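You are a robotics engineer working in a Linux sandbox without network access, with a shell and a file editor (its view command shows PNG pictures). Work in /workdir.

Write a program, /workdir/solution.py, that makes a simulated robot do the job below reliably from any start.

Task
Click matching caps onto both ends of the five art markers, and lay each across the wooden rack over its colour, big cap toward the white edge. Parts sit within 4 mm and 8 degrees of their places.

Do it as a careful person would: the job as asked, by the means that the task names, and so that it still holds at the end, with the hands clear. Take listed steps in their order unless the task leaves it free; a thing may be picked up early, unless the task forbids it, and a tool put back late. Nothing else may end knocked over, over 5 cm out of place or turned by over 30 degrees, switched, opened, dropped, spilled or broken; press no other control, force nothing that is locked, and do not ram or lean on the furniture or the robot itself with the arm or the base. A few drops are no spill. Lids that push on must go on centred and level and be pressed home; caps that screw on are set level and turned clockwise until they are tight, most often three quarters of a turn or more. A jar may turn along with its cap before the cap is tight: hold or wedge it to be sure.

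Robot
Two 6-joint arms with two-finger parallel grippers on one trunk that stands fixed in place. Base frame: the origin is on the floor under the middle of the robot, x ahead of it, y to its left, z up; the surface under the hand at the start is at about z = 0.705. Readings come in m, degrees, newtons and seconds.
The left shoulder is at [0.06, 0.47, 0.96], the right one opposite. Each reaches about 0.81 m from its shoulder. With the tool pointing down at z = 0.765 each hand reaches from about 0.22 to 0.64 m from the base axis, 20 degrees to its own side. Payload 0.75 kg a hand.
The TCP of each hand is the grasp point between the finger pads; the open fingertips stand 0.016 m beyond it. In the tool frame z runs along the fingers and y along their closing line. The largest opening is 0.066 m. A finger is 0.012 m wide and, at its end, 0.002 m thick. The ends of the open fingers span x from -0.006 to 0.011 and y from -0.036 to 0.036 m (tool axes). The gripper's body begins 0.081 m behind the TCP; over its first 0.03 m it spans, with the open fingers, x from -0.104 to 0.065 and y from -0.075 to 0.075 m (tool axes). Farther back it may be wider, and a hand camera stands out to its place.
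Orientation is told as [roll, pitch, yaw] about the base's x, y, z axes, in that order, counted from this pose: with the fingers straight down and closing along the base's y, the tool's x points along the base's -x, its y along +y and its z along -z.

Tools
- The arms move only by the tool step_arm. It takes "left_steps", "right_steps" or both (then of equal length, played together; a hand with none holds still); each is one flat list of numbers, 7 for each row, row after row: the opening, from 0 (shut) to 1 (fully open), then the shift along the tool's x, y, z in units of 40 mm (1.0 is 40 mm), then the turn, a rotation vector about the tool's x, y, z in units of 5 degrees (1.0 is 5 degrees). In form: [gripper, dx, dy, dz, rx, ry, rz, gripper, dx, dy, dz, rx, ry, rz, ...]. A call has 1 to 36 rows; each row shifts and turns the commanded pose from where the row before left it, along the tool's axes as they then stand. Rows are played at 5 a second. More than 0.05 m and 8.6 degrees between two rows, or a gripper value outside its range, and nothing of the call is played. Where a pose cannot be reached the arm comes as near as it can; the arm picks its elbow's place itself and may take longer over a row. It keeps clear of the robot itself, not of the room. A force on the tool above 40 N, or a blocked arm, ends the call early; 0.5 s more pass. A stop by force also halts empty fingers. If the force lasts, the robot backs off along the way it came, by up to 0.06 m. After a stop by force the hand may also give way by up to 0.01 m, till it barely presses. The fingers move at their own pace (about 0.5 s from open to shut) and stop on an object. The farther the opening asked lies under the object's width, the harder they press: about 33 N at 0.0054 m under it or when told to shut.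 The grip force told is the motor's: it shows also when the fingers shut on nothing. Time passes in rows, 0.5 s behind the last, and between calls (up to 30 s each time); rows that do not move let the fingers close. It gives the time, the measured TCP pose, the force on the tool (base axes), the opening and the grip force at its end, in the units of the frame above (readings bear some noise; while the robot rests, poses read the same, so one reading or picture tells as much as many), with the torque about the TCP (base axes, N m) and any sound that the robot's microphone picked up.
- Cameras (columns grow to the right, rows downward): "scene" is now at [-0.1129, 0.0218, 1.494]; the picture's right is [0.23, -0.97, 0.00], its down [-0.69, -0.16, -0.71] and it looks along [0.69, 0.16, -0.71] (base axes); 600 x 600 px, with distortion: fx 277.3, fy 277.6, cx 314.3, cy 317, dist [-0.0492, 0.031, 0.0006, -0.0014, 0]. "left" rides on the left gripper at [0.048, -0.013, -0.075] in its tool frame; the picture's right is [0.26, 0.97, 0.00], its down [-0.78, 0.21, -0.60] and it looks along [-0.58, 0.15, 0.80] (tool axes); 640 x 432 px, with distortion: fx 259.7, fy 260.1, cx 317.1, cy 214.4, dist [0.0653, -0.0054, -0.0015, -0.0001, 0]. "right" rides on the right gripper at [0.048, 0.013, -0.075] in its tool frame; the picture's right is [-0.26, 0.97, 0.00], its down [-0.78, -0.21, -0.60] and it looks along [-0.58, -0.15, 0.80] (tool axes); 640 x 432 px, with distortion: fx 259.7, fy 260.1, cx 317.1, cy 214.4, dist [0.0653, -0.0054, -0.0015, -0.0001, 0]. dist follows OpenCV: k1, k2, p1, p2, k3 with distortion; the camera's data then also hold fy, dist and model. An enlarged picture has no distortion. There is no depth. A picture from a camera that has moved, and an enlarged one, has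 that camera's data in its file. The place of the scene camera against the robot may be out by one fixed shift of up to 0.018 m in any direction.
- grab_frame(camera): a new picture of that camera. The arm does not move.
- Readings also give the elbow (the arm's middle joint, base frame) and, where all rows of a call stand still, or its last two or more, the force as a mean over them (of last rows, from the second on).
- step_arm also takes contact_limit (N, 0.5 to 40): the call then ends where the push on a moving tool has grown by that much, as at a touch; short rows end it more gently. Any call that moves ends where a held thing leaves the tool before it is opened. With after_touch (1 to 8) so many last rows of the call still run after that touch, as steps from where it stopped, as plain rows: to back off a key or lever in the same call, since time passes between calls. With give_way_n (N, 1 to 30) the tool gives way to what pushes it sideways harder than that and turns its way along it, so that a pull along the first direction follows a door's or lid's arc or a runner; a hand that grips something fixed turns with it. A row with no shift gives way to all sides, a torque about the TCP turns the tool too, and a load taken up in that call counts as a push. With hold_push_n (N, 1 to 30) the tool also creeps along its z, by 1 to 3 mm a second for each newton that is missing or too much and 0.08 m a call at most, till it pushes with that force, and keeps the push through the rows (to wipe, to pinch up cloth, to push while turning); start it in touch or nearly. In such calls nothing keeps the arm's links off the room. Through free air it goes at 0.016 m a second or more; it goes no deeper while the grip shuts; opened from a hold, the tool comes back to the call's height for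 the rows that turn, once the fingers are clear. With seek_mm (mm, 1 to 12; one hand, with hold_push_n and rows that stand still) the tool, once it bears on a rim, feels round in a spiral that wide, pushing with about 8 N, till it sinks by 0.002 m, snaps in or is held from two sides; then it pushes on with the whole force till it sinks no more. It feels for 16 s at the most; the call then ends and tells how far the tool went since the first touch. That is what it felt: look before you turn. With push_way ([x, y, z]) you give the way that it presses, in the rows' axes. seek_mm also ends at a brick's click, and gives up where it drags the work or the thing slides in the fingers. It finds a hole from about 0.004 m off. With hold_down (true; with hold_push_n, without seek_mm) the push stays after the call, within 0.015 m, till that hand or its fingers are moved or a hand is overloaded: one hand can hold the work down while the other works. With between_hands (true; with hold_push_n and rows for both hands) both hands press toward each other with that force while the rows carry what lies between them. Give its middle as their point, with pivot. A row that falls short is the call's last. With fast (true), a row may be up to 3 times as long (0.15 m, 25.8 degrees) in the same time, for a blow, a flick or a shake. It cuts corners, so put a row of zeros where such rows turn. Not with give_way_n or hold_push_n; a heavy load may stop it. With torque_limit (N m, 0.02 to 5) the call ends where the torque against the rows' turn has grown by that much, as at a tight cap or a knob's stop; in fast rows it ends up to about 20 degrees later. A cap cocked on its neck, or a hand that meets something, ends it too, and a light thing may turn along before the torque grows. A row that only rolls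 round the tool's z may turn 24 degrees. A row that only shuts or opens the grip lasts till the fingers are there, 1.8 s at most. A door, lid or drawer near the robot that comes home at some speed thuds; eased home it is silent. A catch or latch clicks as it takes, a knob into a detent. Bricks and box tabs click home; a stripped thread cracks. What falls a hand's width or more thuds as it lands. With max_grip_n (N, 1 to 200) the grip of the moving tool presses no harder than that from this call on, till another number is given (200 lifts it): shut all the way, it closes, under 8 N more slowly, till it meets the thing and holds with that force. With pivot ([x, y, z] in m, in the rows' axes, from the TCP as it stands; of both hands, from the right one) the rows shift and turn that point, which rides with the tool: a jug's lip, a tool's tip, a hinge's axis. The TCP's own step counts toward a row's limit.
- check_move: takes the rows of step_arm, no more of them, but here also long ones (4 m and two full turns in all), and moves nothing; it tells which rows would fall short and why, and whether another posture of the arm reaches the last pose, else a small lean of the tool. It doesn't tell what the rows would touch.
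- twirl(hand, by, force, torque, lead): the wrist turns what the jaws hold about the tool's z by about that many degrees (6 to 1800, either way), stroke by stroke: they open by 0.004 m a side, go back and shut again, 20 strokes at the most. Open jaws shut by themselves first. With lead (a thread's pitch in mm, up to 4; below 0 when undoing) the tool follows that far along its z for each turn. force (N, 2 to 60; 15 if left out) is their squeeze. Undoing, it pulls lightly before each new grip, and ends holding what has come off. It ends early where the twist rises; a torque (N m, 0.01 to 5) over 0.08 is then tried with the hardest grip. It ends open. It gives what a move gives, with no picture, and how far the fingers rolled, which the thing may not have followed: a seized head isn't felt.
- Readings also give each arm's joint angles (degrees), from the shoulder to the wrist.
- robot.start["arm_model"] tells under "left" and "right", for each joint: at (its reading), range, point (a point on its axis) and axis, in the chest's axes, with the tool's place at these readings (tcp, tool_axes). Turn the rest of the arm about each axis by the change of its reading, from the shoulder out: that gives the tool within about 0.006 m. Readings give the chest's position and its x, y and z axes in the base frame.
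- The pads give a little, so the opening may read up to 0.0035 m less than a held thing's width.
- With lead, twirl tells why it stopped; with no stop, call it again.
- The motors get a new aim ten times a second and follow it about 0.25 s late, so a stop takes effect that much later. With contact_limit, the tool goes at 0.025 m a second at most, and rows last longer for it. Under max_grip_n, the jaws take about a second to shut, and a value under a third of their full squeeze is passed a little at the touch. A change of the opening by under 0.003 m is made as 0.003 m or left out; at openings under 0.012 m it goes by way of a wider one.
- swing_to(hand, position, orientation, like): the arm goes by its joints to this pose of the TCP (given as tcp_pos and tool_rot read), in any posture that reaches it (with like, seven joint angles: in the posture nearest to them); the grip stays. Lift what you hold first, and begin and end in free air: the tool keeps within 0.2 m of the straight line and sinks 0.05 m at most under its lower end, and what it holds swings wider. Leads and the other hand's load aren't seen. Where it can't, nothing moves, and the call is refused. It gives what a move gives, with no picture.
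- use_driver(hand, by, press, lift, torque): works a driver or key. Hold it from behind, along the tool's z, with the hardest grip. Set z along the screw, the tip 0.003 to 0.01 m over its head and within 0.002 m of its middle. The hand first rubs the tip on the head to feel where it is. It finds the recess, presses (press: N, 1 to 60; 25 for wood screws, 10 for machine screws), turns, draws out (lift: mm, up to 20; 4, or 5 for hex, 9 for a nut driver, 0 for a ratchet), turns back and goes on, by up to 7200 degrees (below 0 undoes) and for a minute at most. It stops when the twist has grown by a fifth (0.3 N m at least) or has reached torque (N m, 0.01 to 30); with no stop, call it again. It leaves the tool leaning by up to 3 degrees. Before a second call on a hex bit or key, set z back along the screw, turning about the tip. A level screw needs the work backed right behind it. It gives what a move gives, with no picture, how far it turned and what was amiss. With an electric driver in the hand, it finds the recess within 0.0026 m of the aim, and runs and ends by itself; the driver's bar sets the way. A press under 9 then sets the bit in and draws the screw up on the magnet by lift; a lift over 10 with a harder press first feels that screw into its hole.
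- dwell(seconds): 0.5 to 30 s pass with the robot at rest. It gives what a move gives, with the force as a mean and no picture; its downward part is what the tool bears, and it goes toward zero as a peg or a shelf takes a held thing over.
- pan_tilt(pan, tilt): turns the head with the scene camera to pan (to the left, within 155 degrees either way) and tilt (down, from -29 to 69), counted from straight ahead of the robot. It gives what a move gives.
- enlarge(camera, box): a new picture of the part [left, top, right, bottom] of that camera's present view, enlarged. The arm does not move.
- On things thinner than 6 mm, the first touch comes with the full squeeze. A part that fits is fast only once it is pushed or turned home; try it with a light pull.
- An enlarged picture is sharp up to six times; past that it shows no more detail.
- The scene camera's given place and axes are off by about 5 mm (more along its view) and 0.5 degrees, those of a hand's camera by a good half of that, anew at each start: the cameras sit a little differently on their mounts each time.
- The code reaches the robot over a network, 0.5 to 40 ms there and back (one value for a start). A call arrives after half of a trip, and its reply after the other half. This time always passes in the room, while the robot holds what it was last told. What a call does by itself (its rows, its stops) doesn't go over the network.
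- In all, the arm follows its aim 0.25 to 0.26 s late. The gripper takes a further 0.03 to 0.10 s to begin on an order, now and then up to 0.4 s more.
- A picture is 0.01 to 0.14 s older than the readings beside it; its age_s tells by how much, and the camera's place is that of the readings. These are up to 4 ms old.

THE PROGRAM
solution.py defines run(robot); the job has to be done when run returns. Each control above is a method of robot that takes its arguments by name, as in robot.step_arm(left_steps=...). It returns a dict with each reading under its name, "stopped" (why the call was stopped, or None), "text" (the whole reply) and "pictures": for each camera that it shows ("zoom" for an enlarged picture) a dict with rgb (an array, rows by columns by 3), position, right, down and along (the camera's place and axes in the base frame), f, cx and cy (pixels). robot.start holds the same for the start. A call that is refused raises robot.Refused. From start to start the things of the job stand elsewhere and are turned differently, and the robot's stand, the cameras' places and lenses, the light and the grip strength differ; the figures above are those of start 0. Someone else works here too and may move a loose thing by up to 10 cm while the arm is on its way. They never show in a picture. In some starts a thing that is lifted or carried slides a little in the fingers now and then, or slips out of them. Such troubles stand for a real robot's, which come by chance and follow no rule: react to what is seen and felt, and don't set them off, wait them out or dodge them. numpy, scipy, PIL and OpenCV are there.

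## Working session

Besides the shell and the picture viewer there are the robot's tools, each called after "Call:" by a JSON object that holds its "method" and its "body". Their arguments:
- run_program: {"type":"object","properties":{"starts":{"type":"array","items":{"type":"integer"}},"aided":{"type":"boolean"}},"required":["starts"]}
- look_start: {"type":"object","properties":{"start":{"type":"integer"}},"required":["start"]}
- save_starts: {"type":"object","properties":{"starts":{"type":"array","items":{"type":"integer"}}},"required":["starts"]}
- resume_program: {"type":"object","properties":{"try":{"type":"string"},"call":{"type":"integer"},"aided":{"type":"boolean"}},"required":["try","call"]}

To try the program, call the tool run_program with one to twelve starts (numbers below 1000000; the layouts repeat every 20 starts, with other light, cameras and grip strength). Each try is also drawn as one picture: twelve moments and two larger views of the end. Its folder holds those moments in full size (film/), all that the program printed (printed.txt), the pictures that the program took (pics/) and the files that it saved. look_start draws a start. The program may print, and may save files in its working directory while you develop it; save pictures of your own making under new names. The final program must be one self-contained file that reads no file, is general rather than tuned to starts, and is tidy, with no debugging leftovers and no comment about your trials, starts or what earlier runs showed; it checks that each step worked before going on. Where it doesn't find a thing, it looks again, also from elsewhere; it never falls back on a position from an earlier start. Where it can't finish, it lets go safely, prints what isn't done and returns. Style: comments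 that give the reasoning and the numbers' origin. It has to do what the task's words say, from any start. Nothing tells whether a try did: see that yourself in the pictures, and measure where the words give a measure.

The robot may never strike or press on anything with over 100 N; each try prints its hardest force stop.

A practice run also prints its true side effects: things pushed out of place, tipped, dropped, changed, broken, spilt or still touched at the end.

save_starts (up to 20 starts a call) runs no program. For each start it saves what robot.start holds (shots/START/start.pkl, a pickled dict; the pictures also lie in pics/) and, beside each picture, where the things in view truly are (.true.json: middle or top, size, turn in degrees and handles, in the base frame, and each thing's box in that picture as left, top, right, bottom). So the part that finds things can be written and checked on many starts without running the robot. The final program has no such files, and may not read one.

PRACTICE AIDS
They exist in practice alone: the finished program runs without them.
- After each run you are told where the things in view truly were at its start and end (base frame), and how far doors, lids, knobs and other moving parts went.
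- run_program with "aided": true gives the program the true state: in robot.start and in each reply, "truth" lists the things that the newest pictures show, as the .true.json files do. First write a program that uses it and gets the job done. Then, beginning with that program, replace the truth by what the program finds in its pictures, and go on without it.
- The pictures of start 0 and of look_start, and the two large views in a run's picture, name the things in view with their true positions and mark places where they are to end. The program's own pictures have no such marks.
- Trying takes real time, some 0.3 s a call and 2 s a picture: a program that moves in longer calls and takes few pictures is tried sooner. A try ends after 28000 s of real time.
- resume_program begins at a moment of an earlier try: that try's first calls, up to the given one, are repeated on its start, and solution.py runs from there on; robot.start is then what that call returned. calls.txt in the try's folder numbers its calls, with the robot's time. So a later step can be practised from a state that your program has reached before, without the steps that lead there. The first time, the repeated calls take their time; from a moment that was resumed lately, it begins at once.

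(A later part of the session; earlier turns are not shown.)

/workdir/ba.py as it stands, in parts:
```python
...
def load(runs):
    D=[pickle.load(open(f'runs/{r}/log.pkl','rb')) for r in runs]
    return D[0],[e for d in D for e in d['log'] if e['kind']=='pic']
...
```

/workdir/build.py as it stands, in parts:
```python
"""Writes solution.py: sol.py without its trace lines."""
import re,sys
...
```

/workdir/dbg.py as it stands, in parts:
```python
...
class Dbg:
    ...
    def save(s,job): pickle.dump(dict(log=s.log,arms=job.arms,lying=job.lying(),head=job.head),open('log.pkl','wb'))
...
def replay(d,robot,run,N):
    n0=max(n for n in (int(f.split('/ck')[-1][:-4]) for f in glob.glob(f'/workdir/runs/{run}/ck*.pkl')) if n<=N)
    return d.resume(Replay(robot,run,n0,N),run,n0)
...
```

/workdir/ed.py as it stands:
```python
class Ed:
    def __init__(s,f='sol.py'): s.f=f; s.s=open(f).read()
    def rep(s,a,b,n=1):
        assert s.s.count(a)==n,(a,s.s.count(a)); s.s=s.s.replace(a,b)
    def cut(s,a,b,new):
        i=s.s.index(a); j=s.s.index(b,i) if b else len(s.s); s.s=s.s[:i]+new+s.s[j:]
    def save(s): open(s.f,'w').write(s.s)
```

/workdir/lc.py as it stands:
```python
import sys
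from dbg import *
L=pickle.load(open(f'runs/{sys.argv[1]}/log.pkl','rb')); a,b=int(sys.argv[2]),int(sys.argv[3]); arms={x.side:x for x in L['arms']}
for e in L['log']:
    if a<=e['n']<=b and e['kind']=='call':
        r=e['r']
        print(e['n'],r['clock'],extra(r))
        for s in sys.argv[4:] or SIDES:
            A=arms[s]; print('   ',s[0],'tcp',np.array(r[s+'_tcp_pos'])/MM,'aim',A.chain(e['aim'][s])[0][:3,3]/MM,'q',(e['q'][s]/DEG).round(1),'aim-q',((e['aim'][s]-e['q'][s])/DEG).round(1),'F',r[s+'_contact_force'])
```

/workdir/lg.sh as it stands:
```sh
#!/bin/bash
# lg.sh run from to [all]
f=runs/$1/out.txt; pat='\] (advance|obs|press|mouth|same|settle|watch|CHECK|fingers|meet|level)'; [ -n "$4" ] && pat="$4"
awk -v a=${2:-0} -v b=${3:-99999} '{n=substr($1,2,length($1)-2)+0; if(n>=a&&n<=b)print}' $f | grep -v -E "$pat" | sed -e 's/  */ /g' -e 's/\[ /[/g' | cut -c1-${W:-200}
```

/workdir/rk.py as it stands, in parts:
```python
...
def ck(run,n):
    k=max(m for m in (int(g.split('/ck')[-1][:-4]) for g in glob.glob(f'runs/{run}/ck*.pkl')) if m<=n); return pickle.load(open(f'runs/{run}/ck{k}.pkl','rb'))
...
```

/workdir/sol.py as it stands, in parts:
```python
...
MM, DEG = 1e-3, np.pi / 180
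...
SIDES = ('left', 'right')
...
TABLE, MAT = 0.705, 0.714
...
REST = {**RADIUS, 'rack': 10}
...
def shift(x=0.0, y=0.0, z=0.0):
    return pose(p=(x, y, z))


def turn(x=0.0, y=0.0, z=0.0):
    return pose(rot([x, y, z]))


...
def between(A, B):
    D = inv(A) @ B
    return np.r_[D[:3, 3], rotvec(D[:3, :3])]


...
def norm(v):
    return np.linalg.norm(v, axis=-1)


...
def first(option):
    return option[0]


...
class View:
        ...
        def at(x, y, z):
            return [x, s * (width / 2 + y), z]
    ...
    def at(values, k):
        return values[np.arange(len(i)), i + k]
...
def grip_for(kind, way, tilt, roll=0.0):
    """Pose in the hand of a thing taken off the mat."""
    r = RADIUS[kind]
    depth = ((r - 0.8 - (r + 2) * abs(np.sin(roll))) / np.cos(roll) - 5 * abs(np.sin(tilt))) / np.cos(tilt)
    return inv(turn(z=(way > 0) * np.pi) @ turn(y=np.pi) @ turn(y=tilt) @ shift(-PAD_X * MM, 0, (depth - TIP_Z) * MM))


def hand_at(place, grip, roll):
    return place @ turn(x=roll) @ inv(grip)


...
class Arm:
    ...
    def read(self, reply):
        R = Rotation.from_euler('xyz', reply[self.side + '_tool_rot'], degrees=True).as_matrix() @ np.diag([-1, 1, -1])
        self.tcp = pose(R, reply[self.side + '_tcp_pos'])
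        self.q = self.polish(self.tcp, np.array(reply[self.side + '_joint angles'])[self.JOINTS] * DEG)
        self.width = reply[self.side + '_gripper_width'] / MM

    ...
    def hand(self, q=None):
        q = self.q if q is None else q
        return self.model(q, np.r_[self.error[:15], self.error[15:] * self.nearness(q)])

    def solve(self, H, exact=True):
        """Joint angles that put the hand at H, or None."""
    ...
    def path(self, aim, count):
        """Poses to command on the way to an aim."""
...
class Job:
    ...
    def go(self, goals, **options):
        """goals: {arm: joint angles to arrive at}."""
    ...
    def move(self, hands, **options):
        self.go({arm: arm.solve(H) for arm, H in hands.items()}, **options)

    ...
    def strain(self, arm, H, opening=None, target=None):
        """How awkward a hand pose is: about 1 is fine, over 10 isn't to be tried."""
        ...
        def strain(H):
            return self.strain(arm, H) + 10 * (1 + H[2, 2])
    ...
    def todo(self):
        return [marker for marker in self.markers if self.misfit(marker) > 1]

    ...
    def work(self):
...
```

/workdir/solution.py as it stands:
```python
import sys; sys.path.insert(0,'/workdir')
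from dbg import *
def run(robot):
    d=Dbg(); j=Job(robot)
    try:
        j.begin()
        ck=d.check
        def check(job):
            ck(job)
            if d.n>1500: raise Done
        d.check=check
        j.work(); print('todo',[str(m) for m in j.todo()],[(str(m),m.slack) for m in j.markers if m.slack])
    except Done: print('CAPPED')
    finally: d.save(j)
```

```bash
cd /workdir && python3 ev.py 029 2>&1 | cut -c1-150; grep -n -E "clicked|PRINT|plan|lay_down|shelve|SOUND" runs/029_start7/out.txt | sed 's/  */ /g' | cut -c1-150 | sed -n 1,75p
```

```text
029_start0
  141 l strain 0.2 roll -5 tilt 17 gx 2 rack [0. 0. 0.] [('purple', [-1.5, -0.1, 12.0, 0.0, 122.9])]
  276 l strain 0.1 roll -5 tilt 6 gx 2 rack [0. 0. 0.] [('blue', [-0.5, -0.0, 12.0, 0.0, 122.9])]
  415 l strain 0.0 roll 0 tilt 2 gx 3 rack [0. 0. 0.] [('green', [-0.7, -0.2, 12.0, -0.5, 122.8])]
  555 l strain 0.0 roll 0 tilt 1 gx 3 rack [0. 0. 0.] [('yellow', [-1.8, -0.4, 12.0, 0.0, 122.9])]
  698 l strain 0.0 roll 0 tilt 0 gx 2 rack [0. 0. 0.] [('red', [-1.4, -0.2, 12.0, -0.0, 123.9])]
  end {'red': [-1.4, -0.2, -0.0], 'yellow': [-1.8, -0.4, 0.0], 'green': [-0.7, -0.2, -0.5], 'blue': [-0.5, -0.0, 0.0], 'purple': [-1.5, -0.1, 0.0]}
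029_start1
  148 r strain 0.3 roll 5 tilt 16 gx 60 rack [0. 0. 0.] [('purple', [-0.4, 0.2, 12.0, 0.5, 123.0])]
  335 r strain 0.4 roll 5 tilt 26 gx 57 rack [0. 0. 0.] [('blue', [0.5, -0.1, 12.0, 0.0, 122.9])]
  480 l strain 1.1 roll -10 tilt 25 gx 4 rack [0. 0. 0.] [('green', [0.4, 0.1, 12.0, 0.0, 122.9])]
  617 l strain 0.5 roll -10 tilt 17 gx 2 rack [0. 0. 0.] [('yellow', [0.3, 0.4, 12.0, 0.0, 122.9])]
  759 l strain 0.2 roll -5 tilt 11 gx 1 rack [0. 0. 0.] [('red', [-0.8, 0.2, 12.0, 0.5, 123.0])]
  end {'red': [-0.8, 0.2, 0.5], 'yellow': [0.3, 0.4, 0.0], 'green': [0.4, 0.1, 0.0], 'blue': [0.5, -0.1, 0.0], 'purple': [-0.4, 0.2, 0.5]}
029_start17
  146 r strain 0.0 roll 0 tilt -2 gx 63 rack [0. 0. 0.] [('purple', [0.5, -0.0, 12.0, 0.1, 123.1])]
  290 r strain 0.1 roll 5 tilt 3 gx 63 rack [0. 0. 0.] [('blue', [0.0, -0.1, 12.0, 0.1, 123.1])]
  427 r strain 0.5 roll 5 tilt 16 gx 59 rack [0. 0. 0.] [('green', [-0.6, 0.3, 12.0, 0.5, 122.8])]
  574 r strain 1.9 roll 10 tilt 15 gx 60 rack [0. 0. 0.] [('yellow', [-2.0, -0.1, 12.0, 0.5, 122.8])]
  716 r strain 8.6 roll 15 tilt 19 gx 60 rack [0. 0. 0.] [('red', [0.6, 0.0, 12.0, 0.5, 122.8])]
  end {'red': [0.6, 0.0, 0.5], 'yellow': [-2.0, -0.1, 0.5], 'green': [-0.6, 0.3, 0.5], 'blue': [0.0, -0.1, 0.1], 'purple': [0.5, -0.0, 0.1]}
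029_start6
  141 l strain 2.3 roll -15 tilt -30 gx 3 rack [0. 0. 0.] [('purple', [-1.4, -0.6, 12.0, -0.4, 122.6])]
  299 l strain 1.3 roll -10 tilt -23 gx 1 rack [0. 0. 0.] [('blue', [-1.0, -0.5, 12.0, -0.4, 122.6])]
  440 l strain 0.6 roll -10 tilt -20 gx 3 rack [0. 0. 0.] [('green', [-1.1, 0.7, 12.0, -0.4, 123.6])]
  582 l strain 0.3 roll -5 tilt -13 gx 3 rack [0. 0. 0.] [('yellow', [-1.2, 0.9, 12.0, -0.4, 122.6])]
  721 l strain 0.2 roll -5 tilt -8 gx 2 rack [0. 0. 0.] [('red', [-1.4, 0.1, 12.0, -0.4, 123.6])]
  end {'red': [-1.4, 0.1, -0.4], 'yellow': [-1.2, 0.9, -0.4], 'green': [-1.1, 0.7, -0.4], 'blue': [-0.9, 0.5, -0.4], 'purple': [-1.3, 0.4, -0.4]}
029_start7
  139 l strain 0.0 roll 0 tilt -1 gx 3 rack [0. 0. 0.] [('red', [-1.9, -0.6, 12.0, -0.0, 123.0])]
  283 l strain 0.0 roll 0 tilt -2 gx 2 rack [0. 0. 0.] [('yellow', [-1.6, -0.3, 12.0, -0.0, 123.0])]
  635 l strain 0.0 roll 0 tilt -2 gx 2 rack [0. 0. 0.] [('blue', [-0.4, -0.3, 12.0, 0.4, 123.3])]
  767 l strain 0.0 roll 0 tilt 1 gx 2 rack [0. 0. 0.] [('purple', [-0.3, -0.4, 12.0, -0.0, 123.0])]
  end {'red': [-1.9, -0.6, -0.0], 'yellow': [-1.6, -0.3, -0.0], 'green': [-19.2, 92.7, 71.2], 'blue': [-0.4, -0.3, 0.4], 'purple': [-0.3, -0.4, -0.0]}
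029_start8
  145 l strain 0.2 roll 0 tilt 34 gx 1 rack [0. 0. 0.] [('purple', [-0.8, 0.3, 12.0, 0.3, 122.7])]
  317 l strain 0.4 roll 0 tilt 30 gx 2 rack [0. 0. 0.] [('blue', [-0.3, 0.5, 12.0, -0.0, 121.9])]
  464 l strain 0.3 roll 0 tilt 31 gx 4 rack [0. 0. 0.] [('green', [0.1, 0.7, 12.0, 0.3, 122.7])]
  609 l strain 0.0 roll 0 tilt 37 gx 4 rack [0. 0. 0.] [('red', [2.5, 0.4, 12.0, -0.4, 122.6])]
  645 l strain 0.3 roll 0 tilt 30 gx 3 rack [0. 0. 0.] [('red', [2.1, 0.0, 12.0, -0.1, 123.3])]
  778 l strain 0.2 roll 0 tilt 32 gx 3 rack [0. 0. 0.] [('yellow', [1.2, -0.5, 12.0, -0.1, 123.3])]
  end {'red': [2.1, 0.0, -0.1], 'yellow': [1.2, -0.5, -0.1], 'green': [-0.3, -0.3, -0.1], 'blue': [-0.4, -0.2, -0.1], 'purple': [-0.5, -0.1, -0.1]}
55:[22] plan red marker left 0.0 tilt 0 way 1 roll 0
60:[35] plan small red cap right 0.0 tilt 0 way 1 roll 0
95:[78] SOUND snap
97:[79] clicked small red cap 1 False -0.9
98:[86] plan big red cap right 0.0 tilt 0 way 1 roll 0
134:[133] SOUND snap
136:[134] clicked big red cap 1 False -2.9
137:[139] shelve left 0.0 0.0
162:[167] plan yellow marker left 0.0 tilt 0 way 1 roll 0
167:[180] plan small yellow cap right 0.1 tilt -5 way 1 roll 0
199:[224] SOUND snap
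201:[225] clicked small yellow cap 1 False -0.9
202:[232] plan big yellow cap right 0.0 tilt 0 way 1 roll 0
236:[277] SOUND snap
238:[278] clicked big yellow cap 1 False -0.9
239:[283] shelve left 0.0 0.0
259:[304] plan green marker left 0.0 tilt 0 way 1 roll 0
264:[316] plan small green cap right 0.0 tilt 0 way 1 roll 0
320:[387] clicked small green cap 0 True -6.4
321:[394] plan big green cap right 1.5 tilt 15 way 1 roll -10
327:[405] PRINT left hand out of reach, approached as far as the arm can: looking again
341:[414] PRINT left hand out of reach, approached as far as the arm can: looking again
355:[420] PRINT left hand out of reach, approached as far as the arm can: looking again
369:[426] PRINT left hand out of reach, approached as far as the arm can: looking again
383:[432] PRINT left hand out of reach, approached as far as the arm can: looking again
397:[438] PRINT left hand out of reach, approached as far as the arm can: looking again
411:[444] PRINT left hand out of reach, approached as far as the arm can: looking again
425:[450] PRINT left hand out of reach, approached as far as the arm can: looking again
439:[456] PRINT left hand out of reach, approached as far as the arm can: looking again
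453:[462] PRINT left hand out of reach, approached as far as the arm can: looking again
467:[468] PRINT left hand out of reach, approached as far as the arm can: looking again
481:[476] PRINT left hand out of reach, approached as far as the arm can: looking again
494:[483] lay_down green marker 360 0.08751117666991712 0.0 (array([0.36, 0.24, 0.72]), array([-0.5 , 0.87]))
498:[498] lay_down big green cap 1322 0.09830058263354376 0.0 (array([ 0.39, -0.2 , 0.72]), array([1., 0.]))
502:[515] PRINT the blue marker is nowhere to be seen: looking again
517:[520] plan blue marker left 0.0 tilt 0 way 1 roll 0
522:[533] plan small blue cap right 0.0 tilt 0 way 1 roll 0
557:[578] SOUND snap
559:[579] clicked small blue cap 1 False -0.5
560:[586] plan big blue cap right 0.0 tilt 0 way 1 roll 0
594:[629] SOUND snap
596:[630] clicked big blue cap 1 False -0.5
597:[635] shelve left 0.0 0.0
614:[654] plan purple marker left 0.0 tilt 0 way 1 roll 0
619:[666] plan small purple cap right 0.0 tilt 0 way 1 roll 0
653:[712] SOUND snap
655:[713] clicked small purple cap 1 False -0.6
656:[720] plan big purple cap right 0.2 tilt 10 way 1 roll 0
688:[761] SOUND snap
690:[762] clicked big purple cap 1 False 0.4
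691:[767] shelve left 0.0 0.0
```

```bash
cd /workdir && W=190 ./lg.sh 029_start7 316 421 '\] (same|CHECK|mouth)' ; python3 lc.py 029_start7 395 420 left
```

```text
[316] plan small green cap right 0.0 tilt 0 way 1 roll 0
[320] obs right [-0.49 0.26 0.84 0.07 0.11 0.07] hits 352 507
[320] sight small green cap 0.97 [0.07 -0.28 0. 0. -0. 0.1 ]
[322] settle right 1 [-0.43 -0.6 -0.71] [-0.05 -0.04 -0.06]
[326] obs right [0.2 0.33 -0.07 0.11 -0.02 -0.06] <small green cap> [0.3 0.21 0.52 1.27 0.13] r41/52 hits 270 455
[326] meet 0.1 [0.39, 0, 0]
[332] settle left 1 [1.6 1.59 0.55] [-0.16 0.5 -0.33]
[333] settle right 1 [0.22 0.09 -0.12] [-0.01 -0.09 0.24]
[334] advance 40 [39.32 -0.55 -1.84] [-0.05 0.06]
[335] advance 32 [32.34 0.26 -0.54] [-0.03 -0.08]
[338] obs left [0.85 -0.04 0.18 -0.01 -0.09 0.09] right [-0.63 0.12 0.17 0.03 -0.15 -0.24] <green marker> [-0.15 -0.06 0.46 -0.57 0.1 ] l97/138 r37/46 s108/188 <small green cap> [-0.55 -0.13
[338] stage [34.27 2.16 -0.93] [-1.63 -0.16]
[338] obs left [0.31 -0.49 -0.47 -0. -0.01 0.02] right [0.37 0.43 0.02 0. -0. 0. ] <green marker> [0.06 0.01 0.02 -0.03 0.01] l99/137 r37/46 s112/188 <small green cap> [0.18 0.07 -0.43 0.75 
[338] watch [34.05 2.06 -0.95] [-0.87 -0.19]
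[339] advance 29 [28.46 0.24 0.48] [-0.24 0.07]
[340] advance 26.0 [25.2 -0.7 -0.95] [0.27 -0.13]
[341] advance 23.0 [23.9 0.09 0.1 ] [-0.07 -0.21]
[342] advance 20.0 [19.4 0.5 0.53] [0.11 0. ]
[345] obs left [-0.17 -0.25 0.01 -0. -0.03 0.03] right [0.19 0.06 -0.32 -0. 0.02 0.03] <green marker> [-0.02 0.02 0.09 -0.09 0.01] l88/123 r42/71 s97/188 <small green cap> [-0.25 0.02 0.23 0
[345] watch [19.25 0.48 0.61] [0.96 -0.29]
[346] advance 19.0 [18.53 -0. -0.03] [0.4 -0.32]
[347] advance 16.25 [17.18 0.63 0.46] [-0.18 -0.07]
[348] advance 13.5 [13.46 0.1 -0.45] [0.18 0.04]
[349] advance 10.75 [10.75 0.01 -0.45] [-0.09 -0.12]
[350] advance 8.0 [10.07 0.05 -0.18] [-0.16 -0.06]
[353] obs left [-0.2 -0.05 -0.1 -0. -0.05 0.03] right [-0.17 0.2 -0.06 -0. 0.01 0.05] <green marker> [-0. 0.02 -0.01 0.04 -0.06] l84/131 r40/78 s91/188 <small green cap> [0.02 -0.08 -0.13 0.
[353] watch [9.99 -0.34 -0.1 ] [0.55 -0.43]
[354] press 3.0 [0.96 -0.21 0.08] [0.6 -0.35] [3.9, -3.2, -2.4] [2.8, 0.1, 0.5]
[355] press 6.0 [0.92 -0.29 0.05] [0.83 -0.7 ] [-3.2, -2.3, -1.4] [-0.2, -5.6, -0.7]
[356] press 9.0 [0.69 -0.33 -0.27] [0.27 -0.87] [-8.9, 0.8, -1.4] [7.2, -0.8, -0.9]
[357] press 12.0 [0.63 -0.28 -0.54] [0.7 -0.85] [-8.6, -3.0, -1.1] [13.2, 1.2, -0.3]
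[358] press 15.0 [0.59 -0.89 -0.16] [0.47 -0.51] [-16.0, 0.6, 0.3] [14.6, 0.8, -1.1]
[359] press 16.5 [0.5 -0.78 -0.15] [0.53 -0.43] [-16.1, 1.2, -0.9] [19.4, 3.3, -1.3]
[360] press 18.0 [0.29 -0.42 -0.36] [0.33 -0.66] [-20.3, 1.2, -1.6] [19.6, 2.8, -1.8]
[361] press 19.5 [-0.02 0.15 -0.78] [0.2 -0.66] [-19.9, 0.8, 0.0] [9.9, -6.7, 0.6]
[362] press 21.0 [-0.12 0.08 -0.85] [0.2 -0.66] [-21.0, 0.2, -1.8] [24.5, 4.2, -0.7]
[363] press 22.5 [-1.34 1.05 -0.94] [-0.07 -0.81] [-20.6, -1.9, 0.3] [16.4, -4.3, 0.2]
[364] press 24.0 [-1.61 0.47 -1. ] [0.06 -0.8 ] [-26.0, 1.0, -1.2] [31.5, 8.0, -0.9]
[365] press 25.5 [-4.44 1.75 -2.88] [-0.03 -1.36] [-23.0, -1.0, -2.6] [17.2, -5.0, -0.4]
[369] obs left [0.23 -0.17 0.3 0. -0. 0. ] right [-0.27 -0.04 0.03 0. -0.02 0. ] <green marker> [1.06 -0.04 -0.01 2.91 0.1 ] l78/114 r41/66 s95/188 <small green cap> [-3.58 -0.05 -0.38 0.53 
[369] watch [1.11 0.13 0.04] [0.63 1.92]
[371] advance 0.5 [0.52 -2.11 1.48] [-0.56 0.55]
[372] advance 0.5 [0.74 -1.78 0.98] [-0.2 0.34]
[373] advance 0.5 [1.18 -1.56 0.81] [-0.27 0.27]
[374] advance 0.5 [0.61 0.64 0.48] [-0.1 0.01]
[376] press 3.0 [-0.35 1.25 0.13] [-0.33 -0.71] [-3.9, 2.5, -1.1] [9.2, 4.9, 0.7]
[377] press 6.0 [-0.54 1.21 -0.06] [0.06 -0.4 ] [-12.6, 5.4, -1.2] [14.0, 6.9, -0.3]
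[378] press 9.0 [-0.53 1.61 -1.24] [-0.48 -0.85] [-8.6, 0.7, -1.2] [10.3, 1.6, -0.1]
[379] press 12.0 [-0.62 1.51 -1.27] [-0.21 -0.7 ] [-17.8, 3.4, -2.0] [18.4, 4.2, 0.0]
[380] press 15.0 [-1.14 2.53 -2.43] [-0.58 -1.14] [-17.2, 4.7, 1.3] [16.0, 0.8, 0.4]
[381] press 16.5 [-1.21 2.13 -2.5 ] [-0.4 -0.91] [-18.8, 4.5, -1.7] [16.7, -1.4, 1.1]
[382] press 18.0 [-2.14 3.32 -2.89] [-0.7 -1.28] [-17.4, 1.9, 0.6] [20.5, 0.0, 0.7]
[383] press 19.5 [-2.85 3.24 -2.51] [-0.51 -1.07] [-24.1, 2.7, -0.9] [20.9, -0.1, 0.3]
[384] press 21.0 [-3.28 2.95 -2.68] [-0.37 -1.2 ] [-21.2, 1.6, -0.1] [23.7, 0.9, 0.6]
[385] press 22.5 [-3.89 2.35 -2.75] [-0.33 -0.99] [-26.2, 4.7, -0.2] [25.4, 1.5, 1.0]
[386] press 24.0 [-6.44 2.97 -4.06] [-0.5 -1.99] [-23.0, 2.2, -0.1] [21.6, -3.7, 1.1]
[387] clicked small green cap 0 True -6.4
[394] plan big green cap right 1.5 tilt 15 way 1 roll -10
[398] obs right [-0.02 0.47 0.94 -0.01 -0.03 0.09] hits 154 177
[398] sight big green cap 1.0 [0.27 0.44 0. -0. -0. -0.15]
[400] settle right 1 [-0.06 -0.02 0.05] [0.09 0.15 -0.09]
[404] obs right [0.36 -0. 0.15 0.03 0.08 -0.07] <big green cap> [-0.64 -0.01 0.55 1.11 0.39] r53/63 hits 219 254
[404] meet 0.8 [0.36, -0.04, 0]
[405] PRINT left hand out of reach, approached as far as the arm can: looking again
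[413] stances 0.79 0.59
[413] locate blue marker [0.34 0.02 0.02 0.01 0.02 0.13 0.12 0.01 0.01] False [519.03 313.23 721.49] moved [0.11 0.01 -0. -0. -0. -0.14]
[413] locate purple marker [0.14 0.02 0.02 0.01 0.02 0.13 0.12 0.01 0.01] False [416.45 302.94 721.49] moved [-0.77 -0.06 0. 0. -0. 0.23]
[413] misfit [0.63 0.39 inf inf inf]
[413] meet 0.8 [0.36, -0.04, 0]
[414] PRINT left hand out of reach, approached as far as the arm can: looking again
[419] stances 0.79 0.59
[419] locate blue marker [0.33 0.02 0.02 0.02 0.02 0. 0. 0.13 0.12] False [519.02 313.23 721.49] moved [0.11 -0. 0. 0. 0. -0.06]
[419] locate purple marker [0.09 0.02 0.02 0.02 0.02 0. 0. 0.13 0.12] False [560.29 -471.21 721.5 ] moved [778.66 111.64 -0. 0. 0. 82.33]
[419] misfit [0.6 0.38 inf inf inf]
[419] meet 0.8 [0.36, -0.04, 0]
[420] PRINT left hand out of reach, approached as far as the arm can: looking again
395 591.2 []
    l tcp [375.5 244.1 801.1] aim [380.73 241.99 812.66] q [ 14.7  25.3 128.2  82.   44.4 -55.2] aim-q [ 0.1 -1.7 -0.2  0.   0.1  0.1] F [4.3, -1.6, -6.9]
396 591.9 []
    l tcp [375.5 244.1 801.2] aim [380.73 241.99 812.66] q [ 14.7  25.3 128.2  82.   44.4 -55.2] aim-q [ 0.1 -1.7 -0.2  0.   0.1  0. ] F [4.3, -1.0, -6.7]
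397 593.3 []
    l tcp [375.4 244.  801.4] aim [380.73 241.99 812.66] q [ 14.7  25.3 128.2  82.   44.4 -55.2] aim-q [ 0.  -1.6 -0.2  0.1  0.1  0. ] F [3.2, -2.5, -6.0]
399 594.7 []
    l tcp [375.4 244.  801.5] aim [380.73 241.99 812.66] q [ 14.7  25.2 128.2  82.   44.4 -55.1] aim-q [ 0.  -1.6 -0.2  0.1  0.1 -0. ] F [4.0, -0.2, -6.2]
400 595.9 []
    l tcp [375.5 243.8 801.5] aim [380.73 241.99 812.66] q [ 14.7  25.3 128.2  82.   44.4 -55.1] aim-q [ 0.  -1.6 -0.2  0.1  0.1 -0. ] F [4.8, -0.9, -6.4]
401 597.2 []
    l tcp [375.5 243.8 801.6] aim [380.73 241.99 812.66] q [ 14.7  25.2 128.2  81.9  44.4 -55.1] aim-q [ 0.  -1.6 -0.2  0.1  0.1 -0.1] F [3.1, -0.2, -6.6]
402 598.9 []
    l tcp [375.6 243.8 801.8] aim [380.73 241.99 812.66] q [ 14.7  25.2 128.1  82.   44.5 -55.2] aim-q [ 0.1 -1.6 -0.2  0.   0.  -0. ] F [3.5, -0.8, -6.7]
403 600.6 []
    l tcp [375.6 243.8 802. ] aim [380.73 241.99 812.66] q [ 14.7  25.2 128.2  82.1  44.4 -55.3] aim-q [ 0.1 -1.5 -0.2 -0.1  0.1  0.1] F [3.0, -1.1, -5.4]
405 606.3 []
    l tcp [354.3 187.5 797. ] aim [311.53  37.43 828.23] q [ 43.7  18.5 130.9 155.6   0.5 -69. ] aim-q [  4.   10.1 -19.  -69.8  31.1 218.3] F [3.4, 3.5, -8.2]
406 612.5 []
    l tcp [360.6 238.7 810.5] aim [359.56 241.53 815.38] q [ 35.3  12.8 137.8 124.5   5.3 -45.3] aim-q [-0.4 -1.3  0.7 -4.   0.1  3.8] F [9.2, -7.1, -8.3]
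407 613.2 []
    l tcp [357.4 242.5 808.1] aim [359.56 241.53 815.38] q [ 35.   12.7 138.4 122.    5.3 -43.1] aim-q [-0.2 -1.2  0.1 -1.5  0.2  1.5] F [5.7, -5.7, -2.9]
408 613.9 []
    l tcp [357.  242.8 807.8] aim [359.56 241.53 815.38] q [ 35.   12.7 138.4 121.7   5.2 -42.7] aim-q [-0.2 -1.2  0.  -1.2  0.2  1.2] F [5.0, -6.0, -3.7]
409 614.7 []
    l tcp [356.4 242.7 807.6] aim [361.31 239.16 815.77] q [ 35.1  12.7 138.4 120.1   5.2 -41. ] aim-q [ 0.1 -0.9 -0.4  2.  -0.  -2.2] F [-2.5, 3.5, -0.6]
410 615.4 []
    l tcp [356.5 242.6 807.7] aim [361.31 239.16 815.77] q [ 35.   12.7 138.4 119.3   5.3 -40.2] aim-q [ 0.1 -0.9 -0.4  2.9 -0.1 -2.9] F [-1.8, 2.5, 1.2]
414 618.6 []
    l tcp [356.2 231.3 809.9] aim [310.21  37.21 828.56] q [ 38.6  12.9 138.  173.9   4.2 -85.7] aim-q [  9.1  15.6 -26.2 -88.2  27.8 235. ] F [-6.4, 6.5, 6.7]
415 619.4 []
    l tcp [356.1 231.  810. ] aim [360.17 227.48 817.99] q [ 38.7  12.9 138.  173.7   4.1 -85.3] aim-q [ 0.1 -0.9 -0.4  0.6  0.  -0.7] F [-1.3, 0.8, -0.6]
416 620.1 []
    l tcp [356.2 230.9 810.1] aim [360.17 227.48 817.99] q [ 38.6  12.9 137.9 172.6   4.1 -84.4] aim-q [ 0.1 -0.9 -0.4  1.7  0.1 -1.7] F [-1.5, 0.0, -1.6]
420 622.9 []
    l tcp [357.5 227.4 811.9] aim [310.21  37.21 828.56] q [ 39.   13.  137.8 175.7   4.7 -85.5] aim-q [  8.7  15.6 -25.9 -89.9  27.3 234.8] F [-5.2, 5.1, 5.1]
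```

```bash
cd /workdir && python3 - <<'E'
from rs import *
j=ck('029_start7',404); a=j.left; print(a.range/DEG)
for z in (0.85,0.9,0.95):
  for tilt in (-35,0,35):
    g=grip_for('marker',1,tilt*DEG); qs=[a.solve(hand_at(shift(0.38,0.22,z)@turn(z=y*DEG),g,0),False) for y in range(-180,180,30)]
    print(z,tilt,'q5',[None if q is None else int(q[4]/DEG) for q in qs],'q6',[None if q is None else int(q[5]/DEG) for q in qs])
for f in sorted(glob.glob('runs/02[589]*/log.pkl')):
    L=[e for e in pickle.load(open(f,'rb'))['log'] if e['kind']=='call']
    print(f[5:-8],[(s,round(min(e['q'][s][4] for e in L)/DEG),sum(e['q'][s][4]<12*DEG for e in L)) for s in SIDES],end=' | ')
E
for f in runs/02[3589]*/out.txt; do echo -n "$(basename $(dirname $f)): "; python3 - $f <<'E'
import sys,re
L=open(sys.argv[1]).read().split('\n'); out=[]; last=None; n=0
for l in L:
    if '] press' in l: last=float(l.split()[2])
    if '] clicked' in l: w=l.split(); out.append(f"{w[2][0]}{last:.0f}"+('r' if w[6]=='True' else '')+('!' if w[5]=='0' else ''))
print(' '.join(out))
E
done
```

```text
[[-175.  175.]
 [-104.   70.]
 [   2.  178.]
 [-175.  175.]
 [-105.  126.]
 [-175.  175.]]
0.85 -35 q5 [30, 52, 71, 87, 98, 100, 94, 80, 63, 42, 19, 6] q6 [97, 113, 128, 144, 163, -174, -153, -136, -121, -106, -85, 51]
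0.85 0 q5 [55, 55, 54, 54, 54, 54, 55, 55, 55, 55, 55, 55] q6 [36, 66, 96, 126, 157, -172, -142, -112, -82, -52, -22, 6]
0.85 35 q5 [94, 80, 62, 41, 18, 6, 30, 52, 72, 88, 99, 101] q6 [25, 42, 57, 71, 90, -115, -80, -65, -51, -35, -16, 5]
0.9 -35 q5 [36, 58, 77, 94, 105, 107, 100, 87, 69, 48, 26, 16] q6 [83, 106, 123, 141, 162, -174, -152, -132, -115, -96, -65, 25]
0.9 0 q5 [63, 63, 63, 63, 63, 63, 63, 63, 64, 64, 64, 64] q6 [36, 66, 96, 126, 157, -172, -142, -112, -82, -52, -22, 6]
0.9 35 q5 [101, 87, 68, 47, 24, 15, 36, 59, 78, 94, 106, 108] q6 [27, 46, 62, 81, 112, -149, -94, -72, -55, -38, -17, 5]
0.95 -35 q5 [43, 65, 84, 101, 112, 115, 108, 94, 76, 55, 34, 26] q6 [73, 100, 119, 138, 160, -173, -149, -129, -110, -89, -53, 18]
0.95 0 q5 [72, 72, 71, 71, 71, 71, 72, 72, 72, 72, 72, 72] q6 [36, 66, 96, 126, 157, -172, -142, -112, -82, -52, -22, 6]
0.95 35 q5 [108, 93, 75, 54, 33, 25, 44, 65, 85, 102, 113, 116] q6 [29, 49, 68, 89, 125, -158, -104, -78, -59, -41, -19, 6]
025_start11 [('left', 20, np.int64(0)), ('right', 16, np.int64(0))] | 025_start12 [('left', 21, np.int64(0)), ('right', 16, np.int64(0))] | 025_start15 [('left', 20, np.int64(0)), ('right', 10, np.int64(25))] | 025_start17 [('left', 18, np.int64(0)), ('right', 25, np.int64(0))] | 025_start5 [('left', 15, np.int64(0)), ('right', 25, np.int64(0))] | 025_start9 [('left', 14, np.int64(0)), ('right', 19, np.int64(0))] | 028_start0 [('left', 17, np.int64(0)), ('right', 33, np.int64(0))] | 028_start1 [('left', 16, np.int64(0)), ('right', 33, np.int64(0))] | 028_start17 [('left', 16, np.int64(0)), ('right', 26, np.int64(0))] | 028_start2 [('left', 18, np.int64(0)), ('right', 22, np.int64(0))] | 028_start4 [('left', 16, np.int64(0)), ('right', 29, np.int64(0))] | 028_start9 [('left', 17, np.int64(0)), ('right', 22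, np.int64(0))] | 029_start0 [('left', 17, np.int64(0)), ('right', 33, np.int64(0))] | 029_start1 [('left', 17, np.int64(0)), ('right', 32, np.int64(0))] | 029_start17 [('left', 20, np.int64(0)), ('right', 25, np.int64(0))] | 029_start6 [('left', 18, np.int64(0)), ('right', 16, np.int64(0))] | 029_start7 [('left', 0, np.int64(43)), ('right', 28, np.int64(0))] | 029_start8 [('left', 19, np.int64(0)), ('right', 28, np.int64(0))] | 023_start11: s22 b24 b18 s21 b22 s21 b16 s18 s18! s32!
023_start13: s18 b22 s20 b22 s18 b21 s22 b21 s22 b18
023_start3: b21 s18 b22 s18 b18 s15 b21 s18 b18 s16
025_start11: s21 b27 b18 s18 b22 s21 b16 s21 b20 s18
025_start12: s16 b16 s22 b20 s15 b12 s16 b26 s15 b21
025_start15: b16 s21 b20 s18 b24 s20 b24 s16 b18 s18
025_start17: b22 s18 b18 s21 b20 s20 b24 s18 b16r s24
025_start5: b20 s20 b15 s15 b18 s16 s15 b20 s16 b18
025_start9: b18 s21 b20 s21 b15 s20 b26 s22 b16 s16
028_start0: b18 s20 b16 s21 b21 s15 b20 s22 b18 s15
028_start1: b18 s21 b15 s21 b18 s21 b20 s20 b18 s20
028_start17: b21 s21 b18 s22 b20 s20 b21 s16 b16 s26
028_start2: b22 s20 b22 s15 b18 s21 b15 s15 b16 s24
028_start4: b16 s15 b16 s16 b24 s16 b26 s18 b20 s16
028_start9: b18 s20 b15 s21 b22 s22 b18 s15 b20 s21
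029_start0: b15 s20 b15 s20 b22 s15 b18 s21 b18 s15
029_start1: b21 s21 b12 s22 b18 s20 b20 s20 b22 s20
029_start17: b22 s21 b20 s20 b20 s18 b24 s16 b18 s22
029_start6: b20 s16 b18 s18 b18 s24 b18 s21 b22 s15
029_start7: s15 b20 s15 b18 s24r! s15 b20 s15 b15
029_start8: b27 s16 b24 s24r b18 s18 b21 s16 b18 s18
```

```bash
cd /workdir && cat > e10.py <<'E'
from ed import Ed
e=Ed()
e.rep('''def inv(T):''','''def heading(T):
    return turn(z=np.arctan2(T[1, 0], T[0, 0]))


def inv(T):''')
e.rep("shift(*at[:2, 3], MAT + REST['rack'] * MM), turn(z=np.arctan2(at[1, 0], at[0, 0]))","shift(*at[:2, 3], MAT + REST['rack'] * MM), heading(at)")
e.rep('''            self.go(low)
        self.move(hands, rest=1)
''','''            self.go(low)
        for arm, H in hands.items():
            if arm.holds and arm.holds.slack and norm(between(arm.hand(), H)[3:]) > 60 * DEG:
                self.turn_level(arm, H)
        self.move(hands, rest=1)
''')
e.rep('''    def relax(self):''','''    def turn_level(self, arm, H):
        """Turn a marker with a loose cap high up, where the wrist is bent enough to keep it level all the way round."""
        for end in (arm.hand(), H):
            self.move({arm: min((hand_at(shift(0.38, y * arm.outward, 0.94) @ heading(end @ arm.grip), arm.grip, 0) for y in (0.2, 0.35)),
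                                key=lambda H: self.strain(arm, H))})

    def relax(self):''')
e.save()
E
python3 e10.py
cat > mkres.py <<'E'
# mkres.py run N : solution.py that replays a run's log up to call N and goes on live
import sys
run,N=sys.argv[1],int(sys.argv[2]); cap=int(sys.argv[3]) if len(sys.argv)>3 else N+400
open('solution.py','w').write(f'''import sys; sys.path.insert(0,'/workdir')
from dbg import *
def run(robot):
    d=Dbg(); j=replay(d,robot,'{run}',{N}); ck=d.check; sv=Job.survey; first=[1]
    def survey(self):
        if first: first.pop()
        else: sv(self)
    Job.survey=survey
    def check(job):
        ck(job)
        if d.n>{cap}: raise Done
    d.check=check
    try:
        j.work(); print('todo',[str(m) for m in j.todo()],[(str(m),m.slack) for m in j.markers if m.slack])
    except Done: print('CAPPED')
    finally: d.save(j)
''')
E
python3 mkres.py 029_start7 404 560; sed -n 403,406p runs/029_start7/calls.txt | cut -c1-100; python3 - <<'E'
import solution, os
os.chdir('tmp')
try: solution.run(None)
except StopIteration: print('ok replay'); os.system('tail -3 out.txt | cut -c1-150')
E
```

```text
403 600.6 s step_arm
404 600.6 s grab_frame
405 606.3 s step_arm
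406 612.5 s step_arm
[400] settle right 1 [-0.06 -0.02  0.05] [ 0.09  0.15 -0.09]
[404] obs right [ 0.36 -0.    0.15  0.03  0.08 -0.07]  <big green cap> [-0.64 -0.01  0.55  1.11  0.39] r53/63 hits 219 254
[404] meet 0.8 [0.36, -0.04, 0]
ok replay
```

Call:
{"method": "resume_program", "body": {"try": "029_start7", "call": 404, "aided": true}}

```text
start 7: the program ran to its end; ended at 914 s after 157 calls; force stops 0; side effects: none; picture: runs/030_start7/film.png
truly, at the start (base frame, m): wooden marker rack middle [0.341, 0.086, 0.726], turned -162.0 degrees; red art marker middle [0.466, 0.318, 0.721], turned 78.0 degrees; yellow art marker middle [0.376, 0.312, 0.721], turned 87.0 degrees; green art marker middle [0.315, 0.296, 0.721], turned 79.0 degrees; blue art marker middle [0.524, 0.304, 0.721], turned 85.0 degrees; purple art marker middle [0.422, 0.292, 0.721], turned 83.0 degrees; big red art marker cap middle [0.419, -0.061, 0.722], turned 83.0 degrees; small red art marker cap middle [0.361, -0.169, 0.721], turned 105.0 degrees; big yellow art marker cap middle [0.313, -0.067, 0.722], turned 73.0 degrees; small yellow art marker cap middle [0.519, -0.172, 0.721], turned 81.0 degrees; big green art marker cap middle [0.522, -0.064, 0.722], turned 86.0 degrees; small green art marker cap middle [0.418, -0.178, 0.721], turned 85.0 degrees; big blue art marker cap middle [0.372, -0.081, 0.722], turned 93.0 degrees; small blue art marker cap middle [0.464, -0.163, 0.721], turned 100.0 degrees; big purple art marker cap middle [0.464, -0.075, 0.722], turned 69.0 degrees; small purple art marker cap middle [0.317, -0.176, 0.721], turned 89.0 degrees
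truly, at the end (base frame, m): wooden marker rack middle [0.341, 0.086, 0.726], turned -162.0 degrees; red art marker middle [0.355, 0.023, 0.738], turned 3.0 degrees; yellow art marker middle [0.344, 0.054, 0.738], turned -71.0 degrees; green art marker middle [0.427, 0.1, 0.722], turned 177.0 degrees; blue art marker middle [0.524, 0.304, 0.721], turned 84.0 degrees; purple art marker middle [0.422, 0.292, 0.721], turned 82.0 degrees; big red art marker cap middle [0.309, 0.009, 0.738], turned -72.0 degrees; small red art marker cap middle [0.426, 0.047, 0.738], turned 108.0 degrees; big yellow art marker cap middle [0.299, 0.039, 0.738], turned -72.0 degrees; small yellow art marker cap middle [0.416, 0.077, 0.738], turned 108.0 degrees; big green art marker cap middle [0.426, 0.148, 0.722], turned -179.0 degrees; small green art marker cap middle [0.429, 0.024, 0.721], turned 2.0 degrees; big blue art marker cap middle [0.372, -0.081, 0.723], turned 21.0 degrees; small blue art marker cap middle [0.464, -0.163, 0.721], turned -6.0 degrees; big purple art marker cap middle [0.464, -0.075, 0.723], turned -2.0 degrees; small purple art marker cap middle [0.317, -0.176, 0.721], turned -19.0 degrees
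the green marker is nowhere to be seen: looking again
CAPPED
```

```bash
cd /workdir && W=190 ./lg.sh 030_start7 404 999 '\] (same|CHECK|mouth|advance|obs|watch|stances)' | sed -n 1,140p
```

```text
[404] meet 0.8 [0.36, -0.04, 0]
[417] settle left 1 [-1.51 0.47 -0.6 ] [0.13 0.03 0.24]
[417] settle right 0 [-0.44 0.62 1.19] [-0.03 0.42 -0.12]
[422] stage [34.62 1.9 -7.01] [-1.39 -5.23]
[439] press 3.0 [3.45 -0.49 -0.57] [0.96 0.11] [-3.5, 2.5, 0.7] [10.0, 8.4, -3.3]
[440] press 6.0 [2.2 0.16 -0.76] [0.82 -0.25] [-4.3, -0.8, 2.2] [1.1, -2.9, -2.0]
[441] press 9.0 [2.05 0.34 -0.51] [1.07 0.16] [-4.4, -2.5, -0.7] [5.9, -1.6, -1.2]
[442] press 12.0 [1.93 0.13 -0.6 ] [1.22 -0.15] [-12.5, 0.7, -0.1] [18.7, 7.5, -3.6]
[443] SOUND snap
[443] press 15.0 [1.07 -0.62 -0.63] [1.26 0.01] [-18.1, 4.7, 0.6] [21.8, 8.1, -4.4]
[444] clicked big green cap 1 False 1.1
[449] lay_down green marker 280 7.34845898816411 -5.0 (array([0.47, 0.08, 0.72]), array([0., 1.]))
[462] settle left 1 [-0.71 0.23 -1.02] [-0.19 -0.19 -0.11]
[464] settle left 2 [0.23 -0.29 -0.3 ] [0.11 -0. 0. ]
[474] misfit [0.61 0.39 56.46 inf inf]
[474] squeeze green marker 6.997056470124865 [('big', 0), ('small', -20)]
[479] sight green marker 0.9 [-0.26 0.14 0.01 0. -0.01 0.8 ]
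[484] sight green marker 0.92 [-0.77 0.79 -0. 0. -0. 0.57]
[485] settle left 1 [-0.1 -0.37 -1.37] [0.13 0.21 -0.16]
[486] settle right 1 [-0.69 0.29 -0.59] [-0.18 -0.22 0.06]
[487] settle left 1 [-0.04 0.63 -0.65] [1.22 0.19 0. ]
[488] settle right 1 [0.41 -0.44 0.12] [0.3 -0.16 -0.17]
[491] settle left 3 [-0.66 0.34 -0.23] [-0.42 -0.12 0.04]
[496] settle right 5 [-1.49 0.53 -0.3 ] [-1.12 0.71 -0.05]
[496] poke left 3.0 [-3.17 2.07 0.27] [-0.9, 3.8, -1.0]
[496] poke right 3.0 [-1.34 -0.85 0.11] [-1.1, -4.5, 1.0]
[497] poke left 3.0 [4.61 -2.82 1.46] [-1.3, 1.6, -0.4]
[497] poke right 3.0 [6.74 6.78 0.83] [-2.8, -3.0, 0.6]
[498] poke left 3.0 [7.48 -3.45 2.32] [-9.6, 4.7, 0.7]
[498] poke right 3.0 [8.63 5.63 2.72] [-5.9, -5.7, 0.1]
[499] poke left 3.0 [10.6 -3.17 3.51] [-0.4, 1.2, 0.0]
[499] poke right 3.0 [9.11 4.36 3.68] [-6.1, -6.2, -0.4]
[500] poke left 3.0 [13.52 -3.77 4.33] [-8.4, 6.0, 1.0]
[500] poke right 3.0 [9.6 3.43 5.02] [-6.7, -7.1, -0.4]
[501] poke left 1.5 [16.1 -3.16 5.82] [-9.4, 5.9, 1.6]
[501] poke right 1.5 [9.99 2.59 5.96] [-6.1, -8.9, 1.7]
[502] poke left 1.5 [16.62 -3.44 6.16] [-5.6, 3.7, 1.9]
[502] poke right 1.5 [11.88 1.4 7.66] [-4.3, -5.2, 2.4]
[503] poke left 1.5 [17.41 -2.05 6.57] [-4.7, 2.1, 2.9]
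[503] poke right 1.5 [11.49 1.98 7.09] [-7.2, -8.2, 3.9]
[504] poke left 1.5 [18.91 -0.73 6.62] [-2.1, 0.9, 2.4]
[504] poke right 1.5 [11.06 2.13 5.58] [2.7, 1.4, 4.9]
[505] poke left 1.5 [18.8 -1.75 6.18] [-4.8, 2.8, 4.2]
[505] poke right 1.5 [9.88 4.51 1.71] [-4.5, -5.1, 4.5]
[506] poke left 1.5 [19.81 -3.11 4.38] [4.4, -1.8, 4.6]
[506] poke right 1.5 [9.49 4.85 1.17] [-7.8, -8.7, 5.6]
[507] poke left 1.5 [19.39 -4.45 2.24] [-1.1, 2.5, 5.4]
[507] poke right 1.5 [8.44 3.58 0.75] [-9.2, -10.1, 6.1]
[508] poke left 1.5 [19.39 -4.55 2.04] [-8.7, 6.1, 5.7]
[508] poke right 1.5 [8.87 1.96 2.29] [-12.1, -10.7, 5.5]
[509] poke left 1.5 [19.59 -4.24 2.04] [-9.3, 5.4, 5.5]
[509] poke right 1.5 [9.08 1.64 2.43] [-11.1, -11.7, 6.7]
[510] poke left 1.5 [21.45 -2.23 3.67] [-5.0, 2.0, 4.5]
[510] poke right 1.5 [9.26 1.21 2.24] [-8.5, -10.2, 6.3]
[511] poke left 1.5 [21.35 -2.06 3.68] [-9.2, 4.8, 5.2]
[511] poke right 1.5 [9.05 1. 1.54] [-10.6, -13.3, 6.6]
[528] locate green marker [0.05 0.1 0.1 0.1 0.1 0.1 0.1 0.1 0.1 ] False [521.97 -439.81 721.5 ] moved [-517.83 -56.07 0.14 -0. 0.02 -4.53]
[528] misfit [0.6 0.38 inf inf inf]
[531] locate green marker [0.05 0.11 0.11 0.08 0.08 0. 0. 0.04 0.04] False [532.52 481.69 721.5 ] moved [403.73 -53.97 -0.12 0.01 0.01 91.81]
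[534] locate green marker [0.05 0.02 0.02 0. 0. 0.12 0.13 0. 0. ] False [380.01 480.95 721.5 ] moved [400.9 98.51 -0.12 0.01 0.01 91.38]
[537] locate green marker [0.06 0.08 0.11 0.15 0.16 0.01 0.01 0. 0. ] False [694.04 17.9 721.5 ] moved [-57.8 -221.84 0.01 0.02 0.01 121.99]
[540] locate green marker [0.05 0.06 0.06 0.06 0.05 0.07 0.07 0.08 0.08] False [628.66 -37. 721.5 ] moved [-113.59 -157.22 0.02 -0.03 0. -159.04]
[545] locate green marker [0.05 0.01 0.01 0.01 0.01 0. 0. 0.01 0.01] False [473.01 78.74 721.51] moved [0. 0. 0. 0. 0. 0.]
[548] locate green marker [0.05 0. 0. 0. 0. 0. 0. 0. 0. ] False [473.01 78.74 721.51] moved [0. 0. 0. 0. 0. 0.]
[551] locate green marker [0.06 0.07 0.07 0.08 0.08 0.07 0.06 0.09 0.07] False [637.94 -42.91 721.5 ] moved [-119.38 -166.59 0.03 0. 0.02 27.62]
[554] locate green marker [0.08 0.08 0.08 0.07 0.06 0.05 0.06 0.08 0.08] False [615.53 -46.08 721.5 ] moved [-122.85 -144.22 0.03 -0. 0.02 -10.01]
[556] PRINT the green marker is nowhere to be seen: looking again
[561] locate green marker [0.05 0.1 0.1 0.1 0.1 0.1 0.1 0.1 0.1 ] False [521.97 -439.81 721.5 ] moved [-517.83 -56.07 0.14 -0. 0.02 -4.53]
```

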